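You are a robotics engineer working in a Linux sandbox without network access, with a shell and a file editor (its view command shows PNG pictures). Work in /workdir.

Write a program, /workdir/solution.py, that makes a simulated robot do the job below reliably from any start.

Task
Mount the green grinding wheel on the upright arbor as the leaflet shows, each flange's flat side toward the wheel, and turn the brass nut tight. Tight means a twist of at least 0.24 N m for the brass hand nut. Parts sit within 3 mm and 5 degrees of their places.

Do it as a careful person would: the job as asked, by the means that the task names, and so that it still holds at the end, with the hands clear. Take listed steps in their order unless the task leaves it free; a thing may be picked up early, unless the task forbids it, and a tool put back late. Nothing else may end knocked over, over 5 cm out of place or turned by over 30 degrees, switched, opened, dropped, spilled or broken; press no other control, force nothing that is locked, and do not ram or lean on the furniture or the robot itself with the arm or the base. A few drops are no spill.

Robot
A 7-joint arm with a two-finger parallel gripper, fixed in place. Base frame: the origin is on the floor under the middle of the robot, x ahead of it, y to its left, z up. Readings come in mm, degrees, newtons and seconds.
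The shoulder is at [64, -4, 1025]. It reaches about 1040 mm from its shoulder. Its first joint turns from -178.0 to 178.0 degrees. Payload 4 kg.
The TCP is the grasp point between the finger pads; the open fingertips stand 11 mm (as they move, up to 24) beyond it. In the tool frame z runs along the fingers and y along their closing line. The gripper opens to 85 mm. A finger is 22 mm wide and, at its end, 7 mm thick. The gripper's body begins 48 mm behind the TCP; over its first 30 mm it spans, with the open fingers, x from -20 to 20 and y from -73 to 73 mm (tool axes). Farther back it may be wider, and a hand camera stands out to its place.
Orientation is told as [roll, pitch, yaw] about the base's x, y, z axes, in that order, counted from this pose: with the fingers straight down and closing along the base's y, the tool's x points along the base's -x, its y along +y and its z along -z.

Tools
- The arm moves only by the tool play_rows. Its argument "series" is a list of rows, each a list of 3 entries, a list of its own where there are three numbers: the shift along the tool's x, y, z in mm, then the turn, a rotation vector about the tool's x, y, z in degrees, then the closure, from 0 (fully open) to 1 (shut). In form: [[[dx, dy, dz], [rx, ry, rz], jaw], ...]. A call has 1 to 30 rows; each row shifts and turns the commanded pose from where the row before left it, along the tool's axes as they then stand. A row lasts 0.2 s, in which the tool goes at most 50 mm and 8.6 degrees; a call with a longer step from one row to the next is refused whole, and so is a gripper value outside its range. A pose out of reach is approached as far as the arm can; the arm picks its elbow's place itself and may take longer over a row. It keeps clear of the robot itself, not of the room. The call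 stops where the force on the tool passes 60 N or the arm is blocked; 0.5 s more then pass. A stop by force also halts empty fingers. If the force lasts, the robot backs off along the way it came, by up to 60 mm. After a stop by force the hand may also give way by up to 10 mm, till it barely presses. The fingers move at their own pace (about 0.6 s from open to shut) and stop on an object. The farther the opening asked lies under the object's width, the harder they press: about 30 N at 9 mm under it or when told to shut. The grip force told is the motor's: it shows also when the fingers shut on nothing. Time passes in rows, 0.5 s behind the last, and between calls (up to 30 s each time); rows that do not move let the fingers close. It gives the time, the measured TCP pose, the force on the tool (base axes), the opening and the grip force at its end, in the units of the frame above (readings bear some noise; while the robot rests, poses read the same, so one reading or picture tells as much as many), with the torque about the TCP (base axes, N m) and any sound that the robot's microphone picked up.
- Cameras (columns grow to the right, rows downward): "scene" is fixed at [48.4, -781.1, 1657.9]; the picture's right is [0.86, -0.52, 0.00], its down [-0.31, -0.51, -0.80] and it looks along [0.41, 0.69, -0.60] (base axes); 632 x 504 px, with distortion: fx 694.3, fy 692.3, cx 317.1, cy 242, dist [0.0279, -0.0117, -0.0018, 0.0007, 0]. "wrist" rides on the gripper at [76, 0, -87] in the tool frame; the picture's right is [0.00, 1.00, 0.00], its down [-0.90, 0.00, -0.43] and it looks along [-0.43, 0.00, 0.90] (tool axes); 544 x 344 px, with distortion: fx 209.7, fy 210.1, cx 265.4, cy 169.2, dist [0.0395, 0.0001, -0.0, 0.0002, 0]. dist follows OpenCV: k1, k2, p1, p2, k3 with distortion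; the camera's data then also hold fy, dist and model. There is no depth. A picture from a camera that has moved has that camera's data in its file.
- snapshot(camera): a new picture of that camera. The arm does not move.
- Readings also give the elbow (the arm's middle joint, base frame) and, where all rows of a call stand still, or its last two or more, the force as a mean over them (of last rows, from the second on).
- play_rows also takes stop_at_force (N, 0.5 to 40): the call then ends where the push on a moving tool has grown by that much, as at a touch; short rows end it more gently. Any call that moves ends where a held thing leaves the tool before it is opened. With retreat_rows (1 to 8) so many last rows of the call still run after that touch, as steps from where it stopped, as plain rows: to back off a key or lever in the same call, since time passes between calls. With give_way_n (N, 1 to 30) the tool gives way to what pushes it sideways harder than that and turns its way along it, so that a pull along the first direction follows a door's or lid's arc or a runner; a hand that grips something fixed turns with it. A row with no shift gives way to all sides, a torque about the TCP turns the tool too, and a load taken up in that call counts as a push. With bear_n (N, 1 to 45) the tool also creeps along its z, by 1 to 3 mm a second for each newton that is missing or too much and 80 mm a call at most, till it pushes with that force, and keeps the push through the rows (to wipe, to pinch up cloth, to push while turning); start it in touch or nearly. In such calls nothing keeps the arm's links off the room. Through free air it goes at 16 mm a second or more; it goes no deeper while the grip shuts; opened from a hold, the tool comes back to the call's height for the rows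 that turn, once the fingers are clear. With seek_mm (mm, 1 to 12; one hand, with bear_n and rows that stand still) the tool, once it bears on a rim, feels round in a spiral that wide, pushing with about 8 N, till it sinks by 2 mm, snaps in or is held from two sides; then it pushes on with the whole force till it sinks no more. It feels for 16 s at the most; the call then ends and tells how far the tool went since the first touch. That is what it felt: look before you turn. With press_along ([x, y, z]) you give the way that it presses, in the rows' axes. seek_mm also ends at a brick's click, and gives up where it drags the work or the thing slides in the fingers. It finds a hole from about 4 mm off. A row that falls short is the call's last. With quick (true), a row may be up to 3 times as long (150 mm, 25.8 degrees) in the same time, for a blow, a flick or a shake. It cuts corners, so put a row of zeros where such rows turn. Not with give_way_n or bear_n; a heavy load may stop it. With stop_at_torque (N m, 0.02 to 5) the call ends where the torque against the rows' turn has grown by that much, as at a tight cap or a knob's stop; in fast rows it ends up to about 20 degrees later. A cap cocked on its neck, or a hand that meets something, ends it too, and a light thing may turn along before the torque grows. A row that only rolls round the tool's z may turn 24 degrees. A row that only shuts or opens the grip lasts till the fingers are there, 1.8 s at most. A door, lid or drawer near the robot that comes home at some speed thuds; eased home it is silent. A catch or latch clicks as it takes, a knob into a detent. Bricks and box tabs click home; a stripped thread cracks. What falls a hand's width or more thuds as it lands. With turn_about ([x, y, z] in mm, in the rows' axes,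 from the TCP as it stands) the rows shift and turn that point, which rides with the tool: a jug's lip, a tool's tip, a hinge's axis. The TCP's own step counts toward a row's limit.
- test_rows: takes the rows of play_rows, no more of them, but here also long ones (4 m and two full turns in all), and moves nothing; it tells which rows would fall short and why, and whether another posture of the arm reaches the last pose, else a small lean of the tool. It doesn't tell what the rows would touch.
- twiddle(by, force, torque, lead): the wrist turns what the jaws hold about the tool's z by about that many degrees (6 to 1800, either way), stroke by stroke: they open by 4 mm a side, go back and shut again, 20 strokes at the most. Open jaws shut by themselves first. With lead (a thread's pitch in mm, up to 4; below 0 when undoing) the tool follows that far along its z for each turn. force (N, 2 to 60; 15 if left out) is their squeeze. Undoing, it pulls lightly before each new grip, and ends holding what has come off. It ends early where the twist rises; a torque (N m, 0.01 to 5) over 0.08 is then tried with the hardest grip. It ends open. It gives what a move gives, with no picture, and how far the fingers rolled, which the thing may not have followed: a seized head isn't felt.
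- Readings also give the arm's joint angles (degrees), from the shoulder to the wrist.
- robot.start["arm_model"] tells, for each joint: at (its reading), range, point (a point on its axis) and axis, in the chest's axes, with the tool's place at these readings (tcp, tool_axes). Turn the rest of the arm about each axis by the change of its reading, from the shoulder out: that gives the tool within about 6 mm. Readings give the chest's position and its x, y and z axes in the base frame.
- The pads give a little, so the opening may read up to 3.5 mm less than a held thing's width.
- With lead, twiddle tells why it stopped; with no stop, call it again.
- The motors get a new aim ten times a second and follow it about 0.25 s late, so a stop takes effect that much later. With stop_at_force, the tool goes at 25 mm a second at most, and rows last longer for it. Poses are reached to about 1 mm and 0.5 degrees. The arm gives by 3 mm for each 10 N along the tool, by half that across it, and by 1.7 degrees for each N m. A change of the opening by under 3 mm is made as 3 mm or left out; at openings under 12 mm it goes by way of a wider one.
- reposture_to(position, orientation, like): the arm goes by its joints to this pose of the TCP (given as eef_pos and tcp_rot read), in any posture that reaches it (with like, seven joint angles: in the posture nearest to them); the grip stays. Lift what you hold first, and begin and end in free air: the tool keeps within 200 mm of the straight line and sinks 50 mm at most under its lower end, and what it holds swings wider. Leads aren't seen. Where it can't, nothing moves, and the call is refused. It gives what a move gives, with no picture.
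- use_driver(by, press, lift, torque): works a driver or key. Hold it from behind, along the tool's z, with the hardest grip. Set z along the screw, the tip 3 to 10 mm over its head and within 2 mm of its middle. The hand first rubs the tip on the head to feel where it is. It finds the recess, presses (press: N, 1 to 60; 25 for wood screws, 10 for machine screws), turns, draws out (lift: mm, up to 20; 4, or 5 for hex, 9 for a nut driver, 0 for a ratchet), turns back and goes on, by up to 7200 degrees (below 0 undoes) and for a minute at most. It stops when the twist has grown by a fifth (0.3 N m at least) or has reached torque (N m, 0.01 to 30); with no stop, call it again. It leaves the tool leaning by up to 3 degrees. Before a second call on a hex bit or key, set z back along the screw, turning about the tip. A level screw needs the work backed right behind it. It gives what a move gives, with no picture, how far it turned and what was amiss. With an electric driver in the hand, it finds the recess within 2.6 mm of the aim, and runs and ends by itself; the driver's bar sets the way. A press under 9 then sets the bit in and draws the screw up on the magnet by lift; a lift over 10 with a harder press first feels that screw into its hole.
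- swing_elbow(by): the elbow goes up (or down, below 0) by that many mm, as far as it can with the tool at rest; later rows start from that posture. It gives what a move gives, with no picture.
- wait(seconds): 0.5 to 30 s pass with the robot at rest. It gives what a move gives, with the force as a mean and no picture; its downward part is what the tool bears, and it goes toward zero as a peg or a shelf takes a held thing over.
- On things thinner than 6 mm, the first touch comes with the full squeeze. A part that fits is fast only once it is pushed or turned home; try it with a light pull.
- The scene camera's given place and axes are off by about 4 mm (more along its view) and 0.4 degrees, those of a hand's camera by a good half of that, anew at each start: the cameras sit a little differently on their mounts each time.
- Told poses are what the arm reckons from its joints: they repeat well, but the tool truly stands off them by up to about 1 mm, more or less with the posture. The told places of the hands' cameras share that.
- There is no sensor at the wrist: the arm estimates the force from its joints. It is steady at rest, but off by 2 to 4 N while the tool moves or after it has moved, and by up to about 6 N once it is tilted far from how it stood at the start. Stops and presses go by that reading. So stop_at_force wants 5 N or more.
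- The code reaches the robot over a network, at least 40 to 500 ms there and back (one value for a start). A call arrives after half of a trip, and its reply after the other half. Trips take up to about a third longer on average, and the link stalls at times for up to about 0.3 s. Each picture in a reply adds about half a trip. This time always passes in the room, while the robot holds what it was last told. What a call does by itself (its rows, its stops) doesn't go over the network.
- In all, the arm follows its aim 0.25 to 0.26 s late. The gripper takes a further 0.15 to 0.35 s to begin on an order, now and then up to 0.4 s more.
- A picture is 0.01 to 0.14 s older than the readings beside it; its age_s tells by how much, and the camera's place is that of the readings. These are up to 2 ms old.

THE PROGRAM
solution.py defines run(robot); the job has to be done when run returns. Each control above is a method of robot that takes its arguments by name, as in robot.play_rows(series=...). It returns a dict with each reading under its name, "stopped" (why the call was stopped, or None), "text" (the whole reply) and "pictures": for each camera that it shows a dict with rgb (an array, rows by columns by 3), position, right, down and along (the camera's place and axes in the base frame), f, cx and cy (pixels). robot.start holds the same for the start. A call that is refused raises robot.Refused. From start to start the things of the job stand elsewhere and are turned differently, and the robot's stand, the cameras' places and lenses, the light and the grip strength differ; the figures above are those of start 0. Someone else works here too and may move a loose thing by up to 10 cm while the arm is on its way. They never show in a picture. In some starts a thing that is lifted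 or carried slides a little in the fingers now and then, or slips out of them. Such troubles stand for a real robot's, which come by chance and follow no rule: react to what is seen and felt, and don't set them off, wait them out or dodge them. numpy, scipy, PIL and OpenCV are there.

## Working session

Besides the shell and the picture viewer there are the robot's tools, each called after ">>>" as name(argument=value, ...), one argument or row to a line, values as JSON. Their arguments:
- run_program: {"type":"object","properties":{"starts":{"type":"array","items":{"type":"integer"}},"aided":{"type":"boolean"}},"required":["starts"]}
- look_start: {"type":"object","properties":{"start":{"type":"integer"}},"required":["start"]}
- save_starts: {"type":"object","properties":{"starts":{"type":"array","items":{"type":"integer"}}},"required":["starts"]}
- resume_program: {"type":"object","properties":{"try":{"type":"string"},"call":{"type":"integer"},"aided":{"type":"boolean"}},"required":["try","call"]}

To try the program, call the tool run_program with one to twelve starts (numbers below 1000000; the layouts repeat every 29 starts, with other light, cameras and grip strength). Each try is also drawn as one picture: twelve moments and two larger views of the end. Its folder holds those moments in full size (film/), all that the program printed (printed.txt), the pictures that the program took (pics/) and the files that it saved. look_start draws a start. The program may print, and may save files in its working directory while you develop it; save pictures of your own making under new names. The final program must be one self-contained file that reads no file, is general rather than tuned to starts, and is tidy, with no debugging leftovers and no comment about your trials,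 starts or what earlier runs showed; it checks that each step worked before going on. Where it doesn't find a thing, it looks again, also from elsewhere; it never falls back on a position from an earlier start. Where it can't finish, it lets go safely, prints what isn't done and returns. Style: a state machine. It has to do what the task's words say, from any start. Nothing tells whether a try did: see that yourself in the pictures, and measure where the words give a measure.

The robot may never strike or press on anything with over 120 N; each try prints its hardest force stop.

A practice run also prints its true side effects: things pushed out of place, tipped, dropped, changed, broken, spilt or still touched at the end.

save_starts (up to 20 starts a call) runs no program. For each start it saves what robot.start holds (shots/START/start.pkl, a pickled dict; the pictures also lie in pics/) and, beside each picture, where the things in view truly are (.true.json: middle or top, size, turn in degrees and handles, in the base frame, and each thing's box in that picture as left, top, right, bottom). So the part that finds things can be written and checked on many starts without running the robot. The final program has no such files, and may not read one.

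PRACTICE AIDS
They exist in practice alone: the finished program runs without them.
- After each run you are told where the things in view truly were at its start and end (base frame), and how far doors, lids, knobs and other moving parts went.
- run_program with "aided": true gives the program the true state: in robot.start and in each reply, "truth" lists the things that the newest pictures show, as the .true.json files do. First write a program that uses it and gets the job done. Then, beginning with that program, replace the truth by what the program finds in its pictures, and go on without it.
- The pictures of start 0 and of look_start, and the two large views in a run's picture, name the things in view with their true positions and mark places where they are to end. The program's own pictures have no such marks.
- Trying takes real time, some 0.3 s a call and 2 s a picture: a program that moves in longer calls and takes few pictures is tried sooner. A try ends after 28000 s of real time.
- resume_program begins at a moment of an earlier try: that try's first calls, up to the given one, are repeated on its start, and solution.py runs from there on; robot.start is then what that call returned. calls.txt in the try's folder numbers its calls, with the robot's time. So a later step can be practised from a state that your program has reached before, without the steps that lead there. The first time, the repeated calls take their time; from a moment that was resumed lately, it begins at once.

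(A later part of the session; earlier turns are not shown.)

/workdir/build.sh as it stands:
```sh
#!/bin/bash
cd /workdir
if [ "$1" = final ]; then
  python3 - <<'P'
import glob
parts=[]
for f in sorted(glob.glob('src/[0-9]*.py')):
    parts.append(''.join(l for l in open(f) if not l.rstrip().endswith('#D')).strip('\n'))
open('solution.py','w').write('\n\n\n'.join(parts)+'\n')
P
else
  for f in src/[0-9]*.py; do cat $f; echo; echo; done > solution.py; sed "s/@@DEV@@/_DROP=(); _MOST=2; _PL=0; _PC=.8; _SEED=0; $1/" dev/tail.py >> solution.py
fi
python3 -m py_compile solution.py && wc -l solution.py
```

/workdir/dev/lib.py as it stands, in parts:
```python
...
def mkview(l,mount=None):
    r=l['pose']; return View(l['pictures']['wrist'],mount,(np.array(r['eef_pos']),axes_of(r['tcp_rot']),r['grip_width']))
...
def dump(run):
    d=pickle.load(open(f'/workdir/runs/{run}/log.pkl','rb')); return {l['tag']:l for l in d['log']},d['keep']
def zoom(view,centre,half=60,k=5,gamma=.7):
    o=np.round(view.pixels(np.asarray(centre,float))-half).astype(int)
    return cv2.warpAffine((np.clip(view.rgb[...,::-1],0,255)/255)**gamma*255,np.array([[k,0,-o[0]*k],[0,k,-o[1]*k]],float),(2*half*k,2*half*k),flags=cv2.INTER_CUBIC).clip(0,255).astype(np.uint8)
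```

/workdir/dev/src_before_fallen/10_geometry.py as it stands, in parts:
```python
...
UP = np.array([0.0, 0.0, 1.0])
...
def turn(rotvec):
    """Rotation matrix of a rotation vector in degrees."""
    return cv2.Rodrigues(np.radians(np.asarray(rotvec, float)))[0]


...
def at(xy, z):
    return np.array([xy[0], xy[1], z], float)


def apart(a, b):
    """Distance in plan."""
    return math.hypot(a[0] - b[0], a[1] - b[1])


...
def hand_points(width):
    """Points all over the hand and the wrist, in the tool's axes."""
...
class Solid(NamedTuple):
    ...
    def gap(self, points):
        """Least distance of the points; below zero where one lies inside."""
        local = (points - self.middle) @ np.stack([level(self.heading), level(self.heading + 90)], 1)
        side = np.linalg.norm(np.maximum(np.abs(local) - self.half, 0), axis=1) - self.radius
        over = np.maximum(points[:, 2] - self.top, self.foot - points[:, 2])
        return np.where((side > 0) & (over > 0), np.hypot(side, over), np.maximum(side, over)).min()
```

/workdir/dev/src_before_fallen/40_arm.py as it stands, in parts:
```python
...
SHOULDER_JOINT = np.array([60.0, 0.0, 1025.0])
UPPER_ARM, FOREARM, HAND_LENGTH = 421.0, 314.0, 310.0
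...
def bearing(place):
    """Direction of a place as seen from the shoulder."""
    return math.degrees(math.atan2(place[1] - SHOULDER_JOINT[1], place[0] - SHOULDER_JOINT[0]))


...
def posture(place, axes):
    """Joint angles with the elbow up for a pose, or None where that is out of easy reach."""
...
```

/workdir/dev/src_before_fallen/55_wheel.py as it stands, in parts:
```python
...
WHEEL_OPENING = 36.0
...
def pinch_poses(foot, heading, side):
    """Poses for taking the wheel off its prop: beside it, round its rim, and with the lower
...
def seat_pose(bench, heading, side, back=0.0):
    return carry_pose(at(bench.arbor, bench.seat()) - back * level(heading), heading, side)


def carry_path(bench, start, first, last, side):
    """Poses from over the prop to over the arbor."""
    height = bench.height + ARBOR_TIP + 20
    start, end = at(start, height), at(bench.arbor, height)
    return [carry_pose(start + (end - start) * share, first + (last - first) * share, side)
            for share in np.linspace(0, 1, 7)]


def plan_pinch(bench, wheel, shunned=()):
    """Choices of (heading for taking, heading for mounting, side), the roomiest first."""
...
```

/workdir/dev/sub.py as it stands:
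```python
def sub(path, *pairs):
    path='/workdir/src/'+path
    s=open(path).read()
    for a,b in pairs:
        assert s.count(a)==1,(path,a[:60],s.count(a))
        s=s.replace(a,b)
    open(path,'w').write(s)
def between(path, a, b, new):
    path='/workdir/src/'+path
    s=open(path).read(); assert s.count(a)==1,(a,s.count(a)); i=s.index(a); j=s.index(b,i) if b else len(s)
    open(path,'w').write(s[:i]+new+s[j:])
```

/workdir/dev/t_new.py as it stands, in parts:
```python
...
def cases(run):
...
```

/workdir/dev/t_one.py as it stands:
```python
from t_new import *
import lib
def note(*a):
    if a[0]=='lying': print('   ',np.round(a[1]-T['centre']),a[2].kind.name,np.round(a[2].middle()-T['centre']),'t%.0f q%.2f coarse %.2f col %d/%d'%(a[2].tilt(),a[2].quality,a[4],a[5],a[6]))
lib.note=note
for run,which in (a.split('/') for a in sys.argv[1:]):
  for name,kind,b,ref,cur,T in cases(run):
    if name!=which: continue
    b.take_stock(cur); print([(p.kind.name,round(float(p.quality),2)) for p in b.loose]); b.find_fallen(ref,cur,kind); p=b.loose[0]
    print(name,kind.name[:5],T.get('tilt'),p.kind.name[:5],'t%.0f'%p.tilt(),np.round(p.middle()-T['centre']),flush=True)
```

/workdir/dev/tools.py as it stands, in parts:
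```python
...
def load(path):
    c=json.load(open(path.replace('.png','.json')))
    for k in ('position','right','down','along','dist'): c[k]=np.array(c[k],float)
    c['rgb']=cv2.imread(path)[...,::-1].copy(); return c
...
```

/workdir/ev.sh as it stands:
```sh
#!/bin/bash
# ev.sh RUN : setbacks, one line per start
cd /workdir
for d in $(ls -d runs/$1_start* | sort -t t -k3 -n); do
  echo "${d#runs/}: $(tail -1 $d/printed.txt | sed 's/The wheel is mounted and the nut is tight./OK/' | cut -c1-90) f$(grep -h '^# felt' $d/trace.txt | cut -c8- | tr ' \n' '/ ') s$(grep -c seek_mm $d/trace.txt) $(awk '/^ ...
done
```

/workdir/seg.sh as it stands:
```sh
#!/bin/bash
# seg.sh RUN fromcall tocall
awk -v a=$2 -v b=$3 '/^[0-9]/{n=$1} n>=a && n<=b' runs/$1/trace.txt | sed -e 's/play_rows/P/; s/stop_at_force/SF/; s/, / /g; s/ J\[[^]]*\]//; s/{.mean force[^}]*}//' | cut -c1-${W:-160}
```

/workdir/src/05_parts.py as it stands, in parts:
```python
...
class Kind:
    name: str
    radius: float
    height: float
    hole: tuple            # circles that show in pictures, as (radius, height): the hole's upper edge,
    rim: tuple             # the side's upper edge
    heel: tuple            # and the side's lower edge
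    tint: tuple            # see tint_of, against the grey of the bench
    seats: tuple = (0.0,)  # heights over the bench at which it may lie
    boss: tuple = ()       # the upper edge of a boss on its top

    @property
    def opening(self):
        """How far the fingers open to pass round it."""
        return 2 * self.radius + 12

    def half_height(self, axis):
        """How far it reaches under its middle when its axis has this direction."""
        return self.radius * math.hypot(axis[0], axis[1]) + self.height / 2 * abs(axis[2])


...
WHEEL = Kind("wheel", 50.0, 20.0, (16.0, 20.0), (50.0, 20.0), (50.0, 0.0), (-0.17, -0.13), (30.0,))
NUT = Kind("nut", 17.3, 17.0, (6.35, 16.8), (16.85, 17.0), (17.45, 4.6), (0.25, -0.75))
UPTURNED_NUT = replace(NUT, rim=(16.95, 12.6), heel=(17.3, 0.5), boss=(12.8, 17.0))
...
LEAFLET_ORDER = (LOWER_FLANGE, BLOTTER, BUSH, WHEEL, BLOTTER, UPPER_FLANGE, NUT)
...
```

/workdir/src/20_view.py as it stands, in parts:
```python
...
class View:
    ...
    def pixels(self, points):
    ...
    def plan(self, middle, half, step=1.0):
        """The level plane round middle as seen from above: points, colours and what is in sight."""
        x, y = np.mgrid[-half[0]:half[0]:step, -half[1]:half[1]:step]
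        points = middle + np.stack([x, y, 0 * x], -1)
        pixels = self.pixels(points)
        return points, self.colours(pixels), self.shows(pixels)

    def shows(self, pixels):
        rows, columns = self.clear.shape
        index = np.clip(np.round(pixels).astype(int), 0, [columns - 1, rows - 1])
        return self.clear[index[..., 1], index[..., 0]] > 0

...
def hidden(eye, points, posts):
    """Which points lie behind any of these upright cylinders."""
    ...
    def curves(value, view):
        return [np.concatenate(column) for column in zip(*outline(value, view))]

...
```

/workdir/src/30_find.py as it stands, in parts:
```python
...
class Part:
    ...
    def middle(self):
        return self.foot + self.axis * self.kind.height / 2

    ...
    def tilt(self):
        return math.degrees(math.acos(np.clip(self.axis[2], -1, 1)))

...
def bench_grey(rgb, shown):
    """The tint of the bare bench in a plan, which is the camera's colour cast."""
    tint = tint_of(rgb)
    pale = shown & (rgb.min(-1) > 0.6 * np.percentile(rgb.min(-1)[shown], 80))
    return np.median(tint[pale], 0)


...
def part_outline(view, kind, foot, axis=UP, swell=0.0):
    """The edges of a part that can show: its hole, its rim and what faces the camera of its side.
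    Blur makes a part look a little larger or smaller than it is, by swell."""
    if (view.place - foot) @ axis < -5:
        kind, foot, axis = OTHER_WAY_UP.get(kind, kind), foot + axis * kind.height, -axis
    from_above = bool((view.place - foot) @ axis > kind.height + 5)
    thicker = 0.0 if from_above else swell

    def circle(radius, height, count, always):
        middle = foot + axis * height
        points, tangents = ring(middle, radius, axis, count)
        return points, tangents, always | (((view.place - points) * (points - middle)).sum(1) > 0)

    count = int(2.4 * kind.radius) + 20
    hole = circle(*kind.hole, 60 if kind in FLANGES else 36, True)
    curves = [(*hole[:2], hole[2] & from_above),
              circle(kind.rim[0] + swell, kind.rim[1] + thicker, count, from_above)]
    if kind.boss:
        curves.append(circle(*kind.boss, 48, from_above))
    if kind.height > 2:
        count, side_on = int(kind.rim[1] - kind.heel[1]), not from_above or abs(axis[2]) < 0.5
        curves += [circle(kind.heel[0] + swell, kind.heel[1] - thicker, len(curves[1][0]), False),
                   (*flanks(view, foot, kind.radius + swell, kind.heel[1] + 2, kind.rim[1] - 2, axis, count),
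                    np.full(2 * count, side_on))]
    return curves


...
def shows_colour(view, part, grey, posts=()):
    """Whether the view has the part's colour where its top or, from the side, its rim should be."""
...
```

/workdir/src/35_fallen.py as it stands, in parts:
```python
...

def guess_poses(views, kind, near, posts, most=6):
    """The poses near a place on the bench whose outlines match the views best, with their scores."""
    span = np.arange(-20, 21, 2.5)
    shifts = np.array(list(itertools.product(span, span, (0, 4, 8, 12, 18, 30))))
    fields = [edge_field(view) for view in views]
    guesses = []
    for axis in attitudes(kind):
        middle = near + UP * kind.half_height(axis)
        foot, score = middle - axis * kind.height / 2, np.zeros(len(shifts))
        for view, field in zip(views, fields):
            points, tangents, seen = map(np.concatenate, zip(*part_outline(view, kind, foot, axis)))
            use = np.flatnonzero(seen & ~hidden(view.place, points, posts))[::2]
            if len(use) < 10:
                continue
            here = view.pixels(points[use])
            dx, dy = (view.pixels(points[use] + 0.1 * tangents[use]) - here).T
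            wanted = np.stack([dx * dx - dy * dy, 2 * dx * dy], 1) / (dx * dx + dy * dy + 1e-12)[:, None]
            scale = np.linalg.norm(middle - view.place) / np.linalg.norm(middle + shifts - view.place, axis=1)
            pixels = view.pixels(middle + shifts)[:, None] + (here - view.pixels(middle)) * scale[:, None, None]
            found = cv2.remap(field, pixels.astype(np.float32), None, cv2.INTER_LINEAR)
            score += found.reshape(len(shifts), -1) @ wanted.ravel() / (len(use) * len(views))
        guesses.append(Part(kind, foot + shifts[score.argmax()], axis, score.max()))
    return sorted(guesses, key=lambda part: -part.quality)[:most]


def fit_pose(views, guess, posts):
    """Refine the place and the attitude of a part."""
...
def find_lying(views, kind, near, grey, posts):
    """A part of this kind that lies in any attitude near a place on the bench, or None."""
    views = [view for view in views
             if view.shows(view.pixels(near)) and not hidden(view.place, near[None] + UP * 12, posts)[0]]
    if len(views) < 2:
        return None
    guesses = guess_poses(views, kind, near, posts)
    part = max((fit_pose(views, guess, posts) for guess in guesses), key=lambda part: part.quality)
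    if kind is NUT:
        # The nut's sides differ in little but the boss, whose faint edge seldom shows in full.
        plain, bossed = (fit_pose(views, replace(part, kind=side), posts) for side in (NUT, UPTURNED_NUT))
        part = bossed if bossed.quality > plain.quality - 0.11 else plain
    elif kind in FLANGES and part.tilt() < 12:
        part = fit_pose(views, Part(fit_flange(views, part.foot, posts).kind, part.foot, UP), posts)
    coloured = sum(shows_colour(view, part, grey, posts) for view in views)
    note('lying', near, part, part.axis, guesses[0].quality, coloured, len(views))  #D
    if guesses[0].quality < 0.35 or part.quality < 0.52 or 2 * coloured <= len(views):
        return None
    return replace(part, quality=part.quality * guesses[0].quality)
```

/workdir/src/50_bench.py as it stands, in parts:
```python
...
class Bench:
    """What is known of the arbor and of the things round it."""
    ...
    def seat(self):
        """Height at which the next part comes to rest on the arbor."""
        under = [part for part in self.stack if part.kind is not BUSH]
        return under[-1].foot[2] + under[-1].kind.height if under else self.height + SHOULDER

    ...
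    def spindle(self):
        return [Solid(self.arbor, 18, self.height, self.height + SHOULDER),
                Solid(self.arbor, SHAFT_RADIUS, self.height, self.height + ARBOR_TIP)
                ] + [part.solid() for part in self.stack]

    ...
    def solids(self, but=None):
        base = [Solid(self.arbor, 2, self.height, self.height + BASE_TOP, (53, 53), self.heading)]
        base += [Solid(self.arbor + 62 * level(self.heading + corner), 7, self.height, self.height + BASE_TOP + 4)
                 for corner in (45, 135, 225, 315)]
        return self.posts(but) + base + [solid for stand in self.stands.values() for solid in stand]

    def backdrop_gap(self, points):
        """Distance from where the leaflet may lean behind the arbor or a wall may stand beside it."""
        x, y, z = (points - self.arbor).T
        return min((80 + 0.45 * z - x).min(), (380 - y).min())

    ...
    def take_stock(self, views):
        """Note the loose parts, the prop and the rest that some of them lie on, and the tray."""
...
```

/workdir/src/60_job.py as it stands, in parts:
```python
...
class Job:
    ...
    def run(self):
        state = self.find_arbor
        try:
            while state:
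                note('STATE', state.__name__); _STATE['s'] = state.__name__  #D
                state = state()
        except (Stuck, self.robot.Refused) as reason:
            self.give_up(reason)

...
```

```bash
cd /workdir; ./drops.sh 026; W=330 ./ev.sh 026; tail -22 runs/026_start68/trace.txt | cut -c1-150 | grep -v '\^\^'; W=200 ./seg.sh 026_start50 200 250 | grep -E "^# (stock|lying|grasp|again|SETB|spots)|truth brass" | head -24; grep -h "^# side" runs/026*/trace.txt | cut -c8- | sort -n | tr '\n' ' '
```

```text
026_start50 Stopped: the nut is not to be seen 140:upper(-34,91,7)t0 217:nut(11,-73,17)t90
026_start62 OK 158:nut(-49,-74,8)t0
026_start68 CRASH IndexError('boolean index did not match indexed array  143:upper(-1,-0,56)t180 202:nut(434,-323,17)t90
026_start69 OK 140:upper(-1,-1,56)t180 184:nut(-43,1,94)t13
026_start71 OK 142:upper(-1,-0,56)t180 186:nut(-127,-69,8)t0
026_start72 Stopped: the nut is not to be seen 157:nut(-1090,-1576,-732)t0
026_start73 OK 155:upper(1,-1,56)t180 201:nut(133,-21,17)t90
026_start74 OK 141:upper(0,0,56)t180 185:nut(-42,-13,92)t0
026_start50: Stopped: the nut is not to be seen. Not mounted: nut. The nut is not tight. f s0 [140 upper flange has slipped][144 upper flange is not on the arbor][158 upper flange has been moved][176 upper flange could not be gripped][217 nut has slipped][222 nut is not on the arbor][232 nut is not to be seen][242 nut is not to be seen][252 nut is not to be seen][262 nut is not to be seen][272 nut is not to be seen][282 
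026_start62: OK f5/4  s0 [158 nut has slipped][163 nut is not on the arbor]
026_start68: CRASH IndexError('boolean index did not match indexed array along axis 0; size of axis f s0 [143 upper flange has slipped][148 upper flange is not on the arbor][181 nut has been moved][202 nut has slipped][207 nut is not on the arbor][217 nut is not to be seen][227 nut is not to be seen][237 nut is not to be seen][247 nut is not to be seen]
026_start69: OK f5/4  s1 [140 upper flange has slipped][145 upper flange is not on the arbor][184 nut has slipped][188 nut is not on the arbor][202 nut has been moved]
026_start71: OK f3/4  s0 [142 upper flange has slipped][147 upper flange is not on the arbor][186 nut has slipped][191 nut is not on the arbor]
026_start72: Stopped: the nut is not to be seen. Not mounted: nut. The nut is not tight. f s0 [157 nut has slipped][162 nut is not on the arbor][172 nut is not to be seen][182 nut is not to be seen][192 nut is not to be seen][202 nut is not to be seen][212 nut is not to be seen][222 nut is not to be seen][232 nut is not to be seen][242 nut is not to be seen][252 nut is not to be seen][262 nut is not to be seen][272 nut i
026_start73: OK f4/4  s0 [155 upper flange has slipped][160 upper flange is not on the arbor][201 nut has slipped][206 nut is not on the arbor][234 nut does not lie right side up]
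026_start74: OK f5/4  s0 [141 upper flange has slipped][146 upper flange is not on the arbor][185 nut has slipped][190 nut is not on the arbor]
  File "solution.py", line 996, in find_fallen
    found = [find_lying(after, kind, at(place, self.height), self.grey, self.spindle())
  File "solution.py", line 716, in find_lying
    plain, bossed = (fit_pose(views, replace(part, kind=side), posts) for side in (NUT, UPTURNED_NUT))
  File "solution.py", line 716, in <genexpr>
    plain, bossed = (fit_pose(views, replace(part, kind=side), posts) for side in (NUT, UPTURNED_NUT))
  File "solution.py", line 700, in fit_pose
    value, share = fit_outline(views, lambda value, view: part_outline(view, kind, *pose(value)),
                               [*guess.middle(), 0, 0], (4, 4, 4, 8, 8), (3, 2, 1.5), posts)
  File "solution.py", line 337, in fit_outline
    slopes = np.stack([misses(value + step) - miss for step in np.diag(spread * 1e-3)], 1) * 1e3
  File "solution.py", line 333, in misses
    return np.concatenate([((view.pixels(curves(trial, view)[0][use]) - found) * normal).sum(1)
IndexError: boolean index did not match indexed array along axis 0; size of axis is 182 but size of corresponding boolean axis is 230
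# grasp cost 0.20 76 0
# again <nut [645.24 104.44 739.86] q0.72> [-0.90 -0.58 -0.60]
# again <nut [645.78 104.95 738.92] q0.78> [0.54 0.50 -0.94]
# again <nut [645.71 105.12 738.56] q0.74> [-0.07 0.17 -0.37]
    truth brass hand nut [647.0 158.0 757.0] tilt 90
# SETBACK the nut has slipped
# SETBACK the nut is not on the arbor
# stock (<wheel [645.43 210.32 770.47] q0.65>) (([574.96 -125.30 740.46] 4 740.46 772.46 (123.00 46.50) -0.00))
# lying [646.96 154.20 740.47] <nut [643.51 158.83 746.96] q0.43> [0.48 0.04 0.88] 0.52 1 3
# lying [676.96 260.20 740.47] <nut [665.43 275.75 769.78] q0.62> [-0.25 -0.84 0.49] 0.53 0 2
# lying [610.96 274.20 740.47] <nut [585.82 274.51 792.83] q0.55> [0.99 -0.12 0.10] 0.50 0 2
# SETBACK the nut is not to be seen
# stock () (([574.96 -125.30 740.46] 4 740.46 772.46 (46.50 123.00) 90.00))
# lying [646.96 152.20 740.47] <nut [645.79 160.15 743.69] q0.42> [0.38 -0.04 0.92] 0.53 2 3
# lying [670.96 264.20 740.47] <nut [654.88 275.64 769.80] q0.55> [-0.29 -0.82 0.49] 0.54 0 2
# lying [606.96 272.20 740.47] <nut [595.29 259.97 750.66] q0.55> [-0.99 0.12 0.09] 0.56 0 2
# SETBACK the nut is not to be seen
0.04 0.05 0.14 0.15 0.16 0.17 0.22 0.23 0.24 0.28 0.30 0.33 0.37 0.41 0.41 0.41 
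```

```bash
cd /workdir; python3 - <<'P'
import pickle
D=pickle.load(open('runs/026_start50/log.pkl','rb')); last=None
for e in D['log']:
    for t in e.get('truth',[]):
        if 'tray' in t['name'] and t['centre']!=last: print(e['tag'],e['state'],t['centre']); last=t['centre']
P
W=190 ./seg.sh 026_start50 66 104 | grep -v -E "^# (tint|held|seated|arbor|gap)|snap|truth"
```

```text
2 find_arbor [570.0, -125.0, 755.0]
92 pinch_wheel [571.0, -126.0, 755.0]
97 carry_wheel [574.0, -128.0, 755.0]
# STATE choose
# STATE grasp
# grasp cost 56.91 164 -10
# choice (162.47 -10)
67 P 10  t133.2 p[614.3 -14.9 907.1] r[-0.3 -10.2 162.7] F[1.8 0.0 1.0] w43.6 g0.0 
# again <bush [611.07 -16.56 739.92] q0.81> [-0.84 -1.86 -0.52]
69 P 3 {'SF': 10} t139.1 p[612.8 -18.0 798.9] r[-0.1 -10.2 162.4] F[1.2 0.6 0.2] w43.6 g0.1 
# again <bush [610.46 -16.10 739.19] q0.76> [-0.60 0.46 -0.73]
# again <bush [610.77 -16.24 739.45] q0.77> [0.31 -0.14 0.26]
71 P 2 {'SF': 10} t141.4 p[611.8 -16.8 768.2] r[-0.1 -10.2 162.4] F[0.7 0.4 1.8] w43.6 g0.1 
72 P 2  t142.9 p[613.0 -16.4 768.7] r[-0.1 -10.2 162.4] F[0.9 0.6 2.1] w30.8 g32.6 
# STATE carry
73 P 7  t144.9 p[612.8 -16.6 907.0] r[-0.1 -10.2 162.4] F[0.1 0.0 0.2] w30.8 g32.5 
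74 P 10  t147.5 p[635.5 231.2 906.3] r[0.2 -10.2 90.2] F[1.3 -0.4 0.6] w30.8 g32.4 
# STATE align
75 P 1  t148.4 p[634.6 230.1 900.5] r[0.2 -10.3 90.3] F[1.8 0.0 0.1] w30.8 g31.1 
77 P 1  t149.6 p[635.3 228.8 895.0] r[0.2 -10.3 89.9] F[0.8 0.7 1.6] w30.8 g32.5 
78 P 1  t150.4 p[635.3 228.4 892.4] r[0.2 -10.3 89.9] F[1.4 0.7 1.2] w30.8 g32.7 
79 P 1  t151.3 p[635.3 228.5 890.1] r[0.2 -10.3 89.9] F[1.6 0.0 1.0] w30.8 g32.6 
80 P 1  t152.1 p[635.6 228.5 889.5] r[0.2 -10.3 89.9] F[1.5 -0.2 1.0] w30.8 g32.1 
# STATE insert
81 P 6 {'SF': 6} t155.5 p[635.1 227.9 832.5] r[0.2 -10.3 89.9] F[0.4 0.1 1.0] w30.8 g32.4 {'stopped': "stopped in row 6: the force on the tool changed by as much as was asked; the commanded 
# STATE release
82 P 2  t156.7 p[635.1 227.9 832.5] r[0.2 -10.3 89.9] F[0.6 0.4 0.6] w42.8 g0.1 
# STATE inspect
83 P 3  t157.9 p[634.9 228.0 907.9] r[0.1 -10.3 89.9] F[1.2 -0.4 0.1] w42.8 g0.3 
84 P 2  t159.0 p[635.3 231.4 906.5] r[0.0 0.1 90.1] F[0.6 0.1 1.1] w85.1 g0.1 
# STATE choose
# STATE pinch_wheel
86 P 4  t160.6 p[634.1 230.8 1070.8] r[-0.2 -0.1 90.1] F[1.3 -0.2 0.0] w36.4 g0.0 
# plan 124.73 35 40 1
87 reposture_to 0  t174.0 p[482.7 -33.6 1045.8] r[67.8 0.1 -55.3] F[3.2 -1.5 -0.7] w36.4 g0.0 
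88 test_rows every row is in reach
89 P 5 {'SF': 10} t182.3 p[481.9 -32.5 855.7] r[67.8 0.1 -55.3] F[2.4 -2.6 0.5] w36.4 g0.0 
# again <wheel [547.07 9.83 769.01] q0.56> [1.91 -0.69 -1.42]
91 P 2 {'SF': 10} t186.1 p[485.0 -33.9 784.7] r[67.8 0.1 -55.3] F[2.8 -2.8 0.4] w36.4 g0.0 
# again <wheel [548.60 9.26 769.66] q0.61> [1.53 -0.57 0.65]
93 P 4 {'SF': 10} t188.2 p[506.9 -19.4 784.9] r[67.8 0.0 -55.2] F[2.4 -2.0 -0.6] w36.4 g0.0 
94 P 5  t189.8 p[506.7 -21.1 799.9] r[76.1 -0.1 -54.9] F[2.6 -1.4 -1.4] w36.7 g0.6 
95 P 2  t192.2 p[507.3 -21.0 799.7] r[75.8 -0.1 -54.9] F[2.8 -1.4 -0.5] w20.0 g34.5 
# STATE carry_wheel
96 P 26  t198.0 p[590.5 194.8 887.8] r[90.1 0.0 -50.1] F[1.1 -2.8 -3.2] w20.0 g35.0 
# STATE lower_wheel
98 P 4 {'SF': 10} t201.0 p[594.1 194.1 844.6] r[90.1 0.0 -50.1] F[3.5 -3.2 -2.8] w20.0 g34.8 
100 P 1  t202.3 p[594.2 194.0 841.9] r[90.1 -0.1 -50.1] F[3.0 -2.8 -2.6] w20.0 g34.6 
101 P 1  t203.1 p[594.2 193.9 839.8] r[90.1 -0.1 -50.1] F[2.5 -2.6 -2.6] w20.0 g34.5 
102 P 1  t203.9 p[594.1 195.2 837.2] r[90.1 0.0 -50.1] F[2.3 -2.6 -3.2] w20.0 g34.3 
103 P 1  t204.8 p[594.3 193.6 836.7] r[90.1 -0.1 -50.1] F[2.4 -2.5 -2.9] w20.0 g34.9 
104 P 6 {'SF': 8} t206.6 p[594.0 194.1 813.7] r[90.8 -0.1 -50.1] F[2.0 -3.7 4.2] w20.0 g34.8 
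# wheel gap -0.57
# STATE leave_wheel
```

```bash
cd /workdir/dev; cat > t_pl.py <<'P'
from lib import *
log,keep=dump('026_start50'); mount,arbor,heading=keep['cal']
ref=[mkview(l,mount) for l in log.values() if l['state']=='measure_arbor'][:5]
b=Bench(arbor,heading,bench_grey(*ref[2].plan(arbor-[60,0,0],(150,300),3.0)[1:])); b.take_stock(ref)
for k in LEAFLET_ORDER[:3]:
    b.loose.remove([p for p in b.loose if p.kind is k][0]); b.stack.append(Part(k,at(arbor,b.seat()),UP))
w=[p for p in b.loose if p.kind is WHEEL][0]; hand=hand_points(WHEEL_OPENING); S=[s for s in b.solids(w) if apart(s.middle,w.foot)>10]
for side in (1,-1):
    out=[]
    for h in range(-100,101,10):
        P=pinch_poses(w.foot,h,side); pts=np.vstack([hand@a.T+p for p,a in P]); g=[s.gap(pts) for s in S]
        out.append('%d:%s%.0f'%(h,'' if all(posture(*p) for p in P) else 'X',min(g)))
    print(side,' '.join(out))
    print('   mount',' '.join('%d:%s%.0f'%(h,'' if all(posture(*seat_pose(b,h,side,k)) for k in (0,28)) else 'X',b.backdrop_gap((lambda p,a:hand@a.T+p)(*seat_pose(b,h,side,28)))) for h in range(-100,101,10)))
P
python3 t_pl.py; grep -h "^# plan" ../runs/02[01]_start*/trace.txt ../runs/019_start*/trace.txt | awk '{print $3}' | sort -n | tr '\n' ' '
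```

```text
1 -100:-8 -90:-7 -80:3 -70:23 -60:33 -50:33 -40:43 -30:54 -20:X70 -10:X75 0:X58 10:X37 20:X15 30:X-2 40:-4 50:-4 60:-4 70:-4 80:-4 90:-4 100:-4
   mount -100:X-69 -90:X-65 -80:X-69 -70:X-60 -60:X-37 -50:-1 -40:46 -30:104 -20:156 -10:161 0:164 10:X161 20:X156 30:X150 40:142 50:133 60:123 70:103 80:69 90:37 100:-31
-1 -100:-5 -90:7 -80:20 -70:23 -60:34 -50:45 -40:61 -30:81 -20:X73 -10:X55 0:X40 10:X26 20:X15 30:X-2 40:-4 50:-4 60:-4 70:-4 80:-4 90:-4 100:-4
   mount -100:X-69 -90:X-65 -80:X-69 -70:X-60 -60:X-37 -50:-1 -40:46 -30:104 -20:156 -10:161 0:164 10:X161 20:X156 30:X150 40:142 50:132 60:98 70:65 80:33 90:2 100:-38
0.30 0.50 0.50 0.51 0.60 0.70 0.70 0.80 0.80 0.80 0.80 0.80 0.90 0.90 0.99 1.00 1.10 1.10 1.10 1.10 1.20 1.20 1.82 2.99 3.00 3.63 3.65 5.85 6.30 24.26 33.88 51.13 51.25 51.83 52.04 
```

```bash
cd /workdir/dev; cat >> t_pl.py <<'P'
def raw(place,axes):
    wrist = place - HAND_LENGTH * axes[:, 2]; span=np.linalg.norm(wrist - SHOULDER_JOINT)
    lift = math.acos((span ** 2 + UPPER_ARM ** 2 - FOREARM ** 2) / (2 * span * UPPER_ARM))
    shoulder = math.degrees(math.acos((wrist - SHOULDER_JOINT)[2] / span) - lift)
    elbow = math.degrees(math.acos((span ** 2 - UPPER_ARM ** 2 - FOREARM ** 2) / (2 * UPPER_ARM * FOREARM)))
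    hand = (turn(UP * bearing(wrist)) @ turn([0, shoulder + elbow, 0])).T @ axes
    return '%.0f/%.0f'%(span,math.degrees(math.acos(hand[2,2])))
for a,c in ((-60,-40),(-50,-40),(-40,-40),(-30,-30),(-30,-10),(-40,-20)):
    print(a,c,[raw(*p) for p in pinch_poses(w.foot,a,1)],[raw(*p) for p in carry_path(b,w.foot,a,c,1)])
print(log[2]['pose'].keys())
import itertools
for x in itertools.islice(plan_pinch(b,w),3): print(x)
P
python3 t_pl.py | tail -10; python3 -c "
import pickle,glob
s=pickle.load(open(sorted(glob.glob('/workdir/shots/*/start.pkl'))[0],'rb')); print([j['range'] for j in s['arm_model']['joints']] if isinstance(s['arm_model'],dict) and 'joints' in s['arm_model'] else s['arm_model'])"
```

```text
-60 -40 ['462/72', '455/71', '466/79'] ['467/93', '483/94', '500/94', '517/95', '534/95', '552/94', '569/94']
-50 -40 ['402/68', '399/68', '410/76'] ['408/90', '434/91', '460/92', '487/92', '514/93', '542/94', '569/94']
-40 -40 ['343/68', '344/69', '353/77'] ['348/90', '384/90', '420/90', '457/91', '494/92', '531/93', '569/94']
-30 -30 ['285/75', '291/76', '299/84'] ['291/95', '325/92', '360/91', '396/90', '433/90', '470/89', '507/89']
-30 -10 ['285/75', '291/76', '299/84'] ['291/95', '306/95', '322/95', '338/94', '355/94', '372/93', '390/91']
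-40 -20 ['343/68', '344/69', '353/77'] ['348/90', '364/90', '380/90', '396/90', '413/90', '429/89', '447/88']
dict_keys(['stopped', 'time_s', 'eef_pos', 'tcp_rot', 'force', 'ft_torque', 'grip_width', 'grip_force', 'joint angles', 'elbow', 'chest position', 'chest axes'])
(35, 40, 1)
(35, 45, 1)
(-30, -15, -1)
{'at': [47.29, 34.33, 91.55, 92.97, -34.35, 88.36, -134.34], 'range': [[-175.0, 175.0], [-126.0, 126.0], [-175.0, 175.0], [2.0, 145.0], [-175.0, 175.0], [-117.0, 117.0], [-175.0, 175.0]], 'point': [[60.0, 0.0, -128.4], [63.9, -3.6, 0.0], [149.1, 79.2, 173.7], [233.3, 170.2, 343.9], [382.6, 24.9, 334.5], [456.7, -50.7, 331.6], [457.0, -50.7, 164.1]], 'axis': [[0.0, 0.0, 1.0], [-0.7348, 0.6783, 0.0], [-0.3825, -0.4144, -0.8258], [0.5797, 0.5883, -0.5638], [-0.6987, 0.7149, 0.0276], [0.7152, 0.6989, 0.0003], [-0.0009, 0.0005, 1.0]], 'slides': [False, False, False, False, False, False, False], 'tcp': [457.1, -50.8, 22.1], 'tool_axes': [[-1.0, -0.0001, -0.0009], [-0.0001, 1.0, -0.0005], [0.0009, -0.0005, -1.0]]}
```

```bash
cd /workdir/dev; cat >> t_pl.py <<'P'
print([(p.kind.name,p.foot.round()) for p in b.loose])
solids=b.solids(w)
for side in (1,-1):
  for h in (-45,-40,-30,-20,-10,0,40):
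    pts=np.vstack([hand@a.T+p for p,a in [seat_pose(b,h,side,k) for k in (0,28)]])
    print(side,h,[(s.middle[:2].round().tolist(),s.radius,round(float(s.gap(pts)))) for s in solids if s.gap(pts)<9])
for side in (1,-1):
  for h in (-60,-50,-40,-30):
    pts=np.vstack([hand@a.T+p for p,a in pinch_poses(w.foot,h,side)]); print(side,h,round(b.backdrop_gap(pts)),end='; ')
P
python3 t_pl.py | tail -16
```

```text
[('blotter', array([497., 324., 758.])), ('nut', array([646., 105., 740.])), ('upper flange', array([599., 329., 740.])), ('wheel', array([545.,  11., 770.]))]
1 -45 [([497.0, 324.0], 27.0, 0), ([599.0, 329.0], 25.0, 6), ([497.0, 324.0], 20, -2), ([494.0, 279.0], 1, 2)]
1 -40 [([497.0, 324.0], 27.0, 0), ([497.0, 324.0], 20, -9), ([494.0, 279.0], 1, 2)]
1 -30 [([497.0, 324.0], 27.0, 0), ([497.0, 324.0], 20, -9), ([494.0, 279.0], 1, 2)]
1 -20 [([497.0, 324.0], 27.0, 1), ([497.0, 324.0], 20, 6), ([494.0, 279.0], 1, 2)]
1 -10 [([491.0, 234.0], 20, -8), ([494.0, 279.0], 1, 2)]
1 0 [([491.0, 234.0], 20, -8), ([494.0, 279.0], 1, 2)]
1 40 []
-1 -45 [([497.0, 324.0], 27.0, 0), ([599.0, 329.0], 25.0, 6), ([497.0, 324.0], 20, -2), ([494.0, 279.0], 1, 2)]
-1 -40 [([497.0, 324.0], 27.0, 0), ([497.0, 324.0], 20, -9), ([494.0, 279.0], 1, 2)]
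-1 -30 [([497.0, 324.0], 27.0, 0), ([497.0, 324.0], 20, -9), ([494.0, 279.0], 1, 2)]
-1 -20 [([497.0, 324.0], 27.0, 1), ([497.0, 324.0], 20, 6), ([494.0, 279.0], 1, 2)]
-1 -10 [([491.0, 234.0], 20, -8), ([494.0, 279.0], 1, 2)]
-1 0 [([491.0, 234.0], 20, -8), ([494.0, 279.0], 1, 2)]
-1 40 [([545.0, 11.0], 30, -2)]
1 -60 174; 1 -50 193; 1 -40 199; 1 -30 204; -1 -60 186; -1 -50 193; -1 -40 199; -1 -30 204; 
```

```bash
cd /workdir/dev; python3 - <<'P'
from sub import *
sub('30_find.py',
("    if kind.boss:\n        curves.append(circle(*kind.boss, 48, from_above))\n", 
 "    if kind.boss:\n        points, tangents, seen = circle(*kind.boss, 48, from_above)\n        curves.append((points, tangents, seen & (kind is UPTURNED_NUT or not from_above)))\n"))
sub('05_parts.py', ("(17.45, 4.6), (0.25, -0.75))", "(17.45, 4.6), (0.25, -0.75), boss=(12.8, 0.0))"),
("# the upper edge of a boss on its top", "# the outer edge of the nut's boss"))
P
cat > t_one2.py <<'P'
from t_new import *
for name,kind,b,ref,cur,T in cases('026'):
    if name!='50:217': continue
    near=at(T['centre'],b.height); posts=b.spindle()
    V=[v for v in cur if v.shows(v.pixels(near)) and not hidden(v.place,near[None]+UP*12,posts)[0]]
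    G=guess_poses(V,kind,near,posts,30); F=[fit_pose(V,g,posts) for g in G]
    print(' '.join('%.0f:%.2f>%.0f:%.2f'%(g.tilt(),g.quality,f.tilt(),f.quality) for g,f in zip(G,F)))
    cv2.imwrite('/workdir/pics/v.png',np.hstack([zoom(v,T['centre'],24,5) for v in cur]))
P
python3 t_one2.py
```

```text
168:0.52>21:0.40 180:0.51>19:0.41 168:0.51>18:0.36 0:0.50>4:0.42 168:0.50>19:0.42 156:0.50>32:0.40 156:0.50>34:0.47 168:0.49>22:0.39 12:0.49>18:0.40 168:0.49>18:0.37 12:0.49>17:0.44 156:0.49>23:0.41 12:0.49>24:0.42 168:0.48>18:0.31 156:0.48>24:0.37 156:0.48>35:0.39 24:0.48>23:0.38 156:0.47>29:0.41 156:0.47>36:0.41 156:0.47>41:0.41 140:0.47>42:0.42 12:0.47>9:0.42 24:0.46>33:0.44 12:0.46>21:0.38 24:0.46>23:0.39 24:0.46>42:0.47 24:0.46>22:0.39 12:0.46>13:0.39 156:0.45>23:0.40 24:0.45>30:0.39
```

View /workdir/pics/v.png

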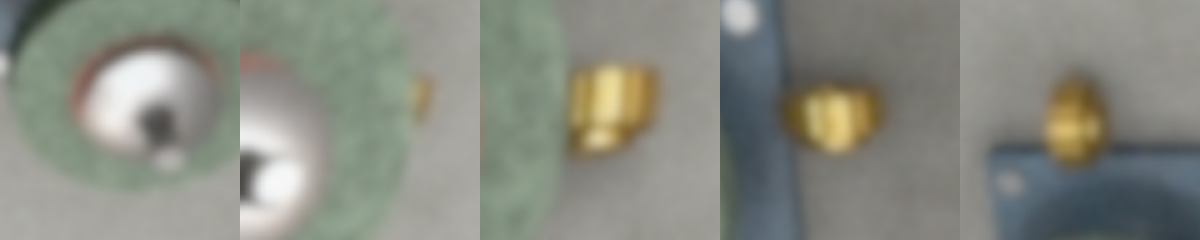

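```bash
cd /workdir/dev; cat > t_one2.py <<'P'
from t_new import *
for run,which in (('026','50:217'),('026','73:201'),('022','66:35'),('022','65:76')):
  for name,kind,b,ref,cur,T in cases(run):
    if name!=which: continue
    near=at(T['centre'],b.height); posts=b.spindle()
    V=[v for v in cur if v.shows(v.pixels(near)) and not hidden(v.place,near[None]+UP*12,posts)[0]]
    G=[g for g in guess_poses(V,kind,near,posts,300) if 80<g.tilt()<100][:4]; F=[fit_pose(V,g,posts) for g in G]
    print(name,len(V),' '.join('%.0f:%.2f>%.0f:%.2f %s %d'%(g.tilt(),g.quality,f.tilt(),f.quality,np.round(f.middle()-T['centre']),sum(shows_colour(v,f,b.grey,posts) for v in V)) for g,f in zip(G,F)))
P
python3 t_one2.py
```

```text
50:217 3 90:0.40>86:0.67 [-0.  1. -1.] 3 90:0.33>89:0.50 [-1.  0. -1.] 2 90:0.29>89:0.58 [ 1.  2. -1.] 3 90:0.29>90:0.52 [ 1.  1. -1.] 3
73:201 3 90:0.37>89:0.71 [-0.  1.  1.] 3 90:0.35>89:0.40 [-4.  3. -1.] 3 90:0.30>89:0.49 [-3.  3.  1.] 3 90:0.30>89:0.72 [-0.  1.  1.] 3
66:35 5 90:0.39>89:0.69 [-0. -0.  0.] 5 90:0.39>89:0.67 [-4. -2. -0.] 5 90:0.28>89:0.37 [-2. -5.  5.] 5 90:0.24>89:0.39 [-0. -5.  5.] 5
65:76 5 90:0.65>89:0.67 [ 1.  0. -2.] 5 90:0.65>89:0.67 [ 1.  0. -2.] 5 90:0.50>89:0.66 [ 1.  0. -2.] 5 90:0.50>89:0.67 [ 1.  0. -2.] 5
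```

```bash
cd /workdir/dev; python3 - <<'P'
from sub import *
sub('35_fallen.py',
("def guess_poses(views, kind, near, posts, most=6):\n    \"\"\"The poses near a place on the bench whose outlines match the views best, with their scores.\"\"\"",
 "def guess_poses(views, kind, near, posts):\n    \"\"\"The poses near a place on the bench whose outlines match the views best, with their scores.\n    A part on its rim scores less, so the best such poses are always among them.\"\"\""),
("    return sorted(guesses, key=lambda part: -part.quality)[:most]", "    guesses.sort(key=lambda part: -part.quality)\n    return guesses[:5] + [part for part in guesses[5:] if abs(part.axis[2]) < 0.1][:2]"),
("guesses[0].quality < 0.35", "guesses[0].quality < 0.32"))
sub('60_job.py', ("        except (Stuck, self.robot.Refused) as reason:\n", "        except Exception as reason:    # whatever went wrong, the hand must let go safely\n            import traceback; note(traceback.format_exc())  #D\n"))
P
python3 t_one.py 026/50:217 026/73:201 026/68:202; cd ..; ./build.sh
```

```text
[('wheel', 0.75), ('wheel', 0.71)]
    [  1.  -4. -17.] nut [-0.  1. -1.] t86 q0.67 coarse 0.51 col 3/3
    [ 25. 106. -17.] nut [ 14. 105.  -3.] t82 q0.50 coarse 0.53 col 0/2
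    [-35. 116. -17.] nut [-53. 116.  36.] t85 q0.57 coarse 0.50 col 0/2
50:217 nut 90 nut t86 [-0.  1.  1.]
[]
    [-97.  44. -17.] nut [-118.   25.    3.] t43 q0.99 coarse 0.59 col 0/2
    [ -9.  -2. -17.] nut [-0.  1.  1.] t89 q0.71 coarse 0.38 col 3/3
    [-161.   58.  -17.] nut [-140.   76.    1.] t60 q0.64 coarse 0.53 col 0/2
73:201 nut 90 nut t89 [-0.  1.  1.]
[]
    [-400.  348.  -16.] nut [-418.  328.    4.] t44 q0.99 coarse 0.57 col 0/2
    [-456.  362.  -16.] nut [-479.  349.   -3.] t77 q0.55 coarse 0.50 col 0/2
    [-410.  284.  -16.] nut [-428.  279.   25.] t57 q0.69 coarse 0.53 col 0/2
1688 solution.py
Traceback (most recent call last):
  File "/workdir/dev/t_one.py", line 9, in <module>
    b.take_stock(cur); print([(p.kind.name,round(float(p.quality),2)) for p in b.loose]); b.find_fallen(ref,cur,kind); p=b.loose[0]
                                                                                                                         ~~~~~~~^^^
IndexError: list index out of range
```

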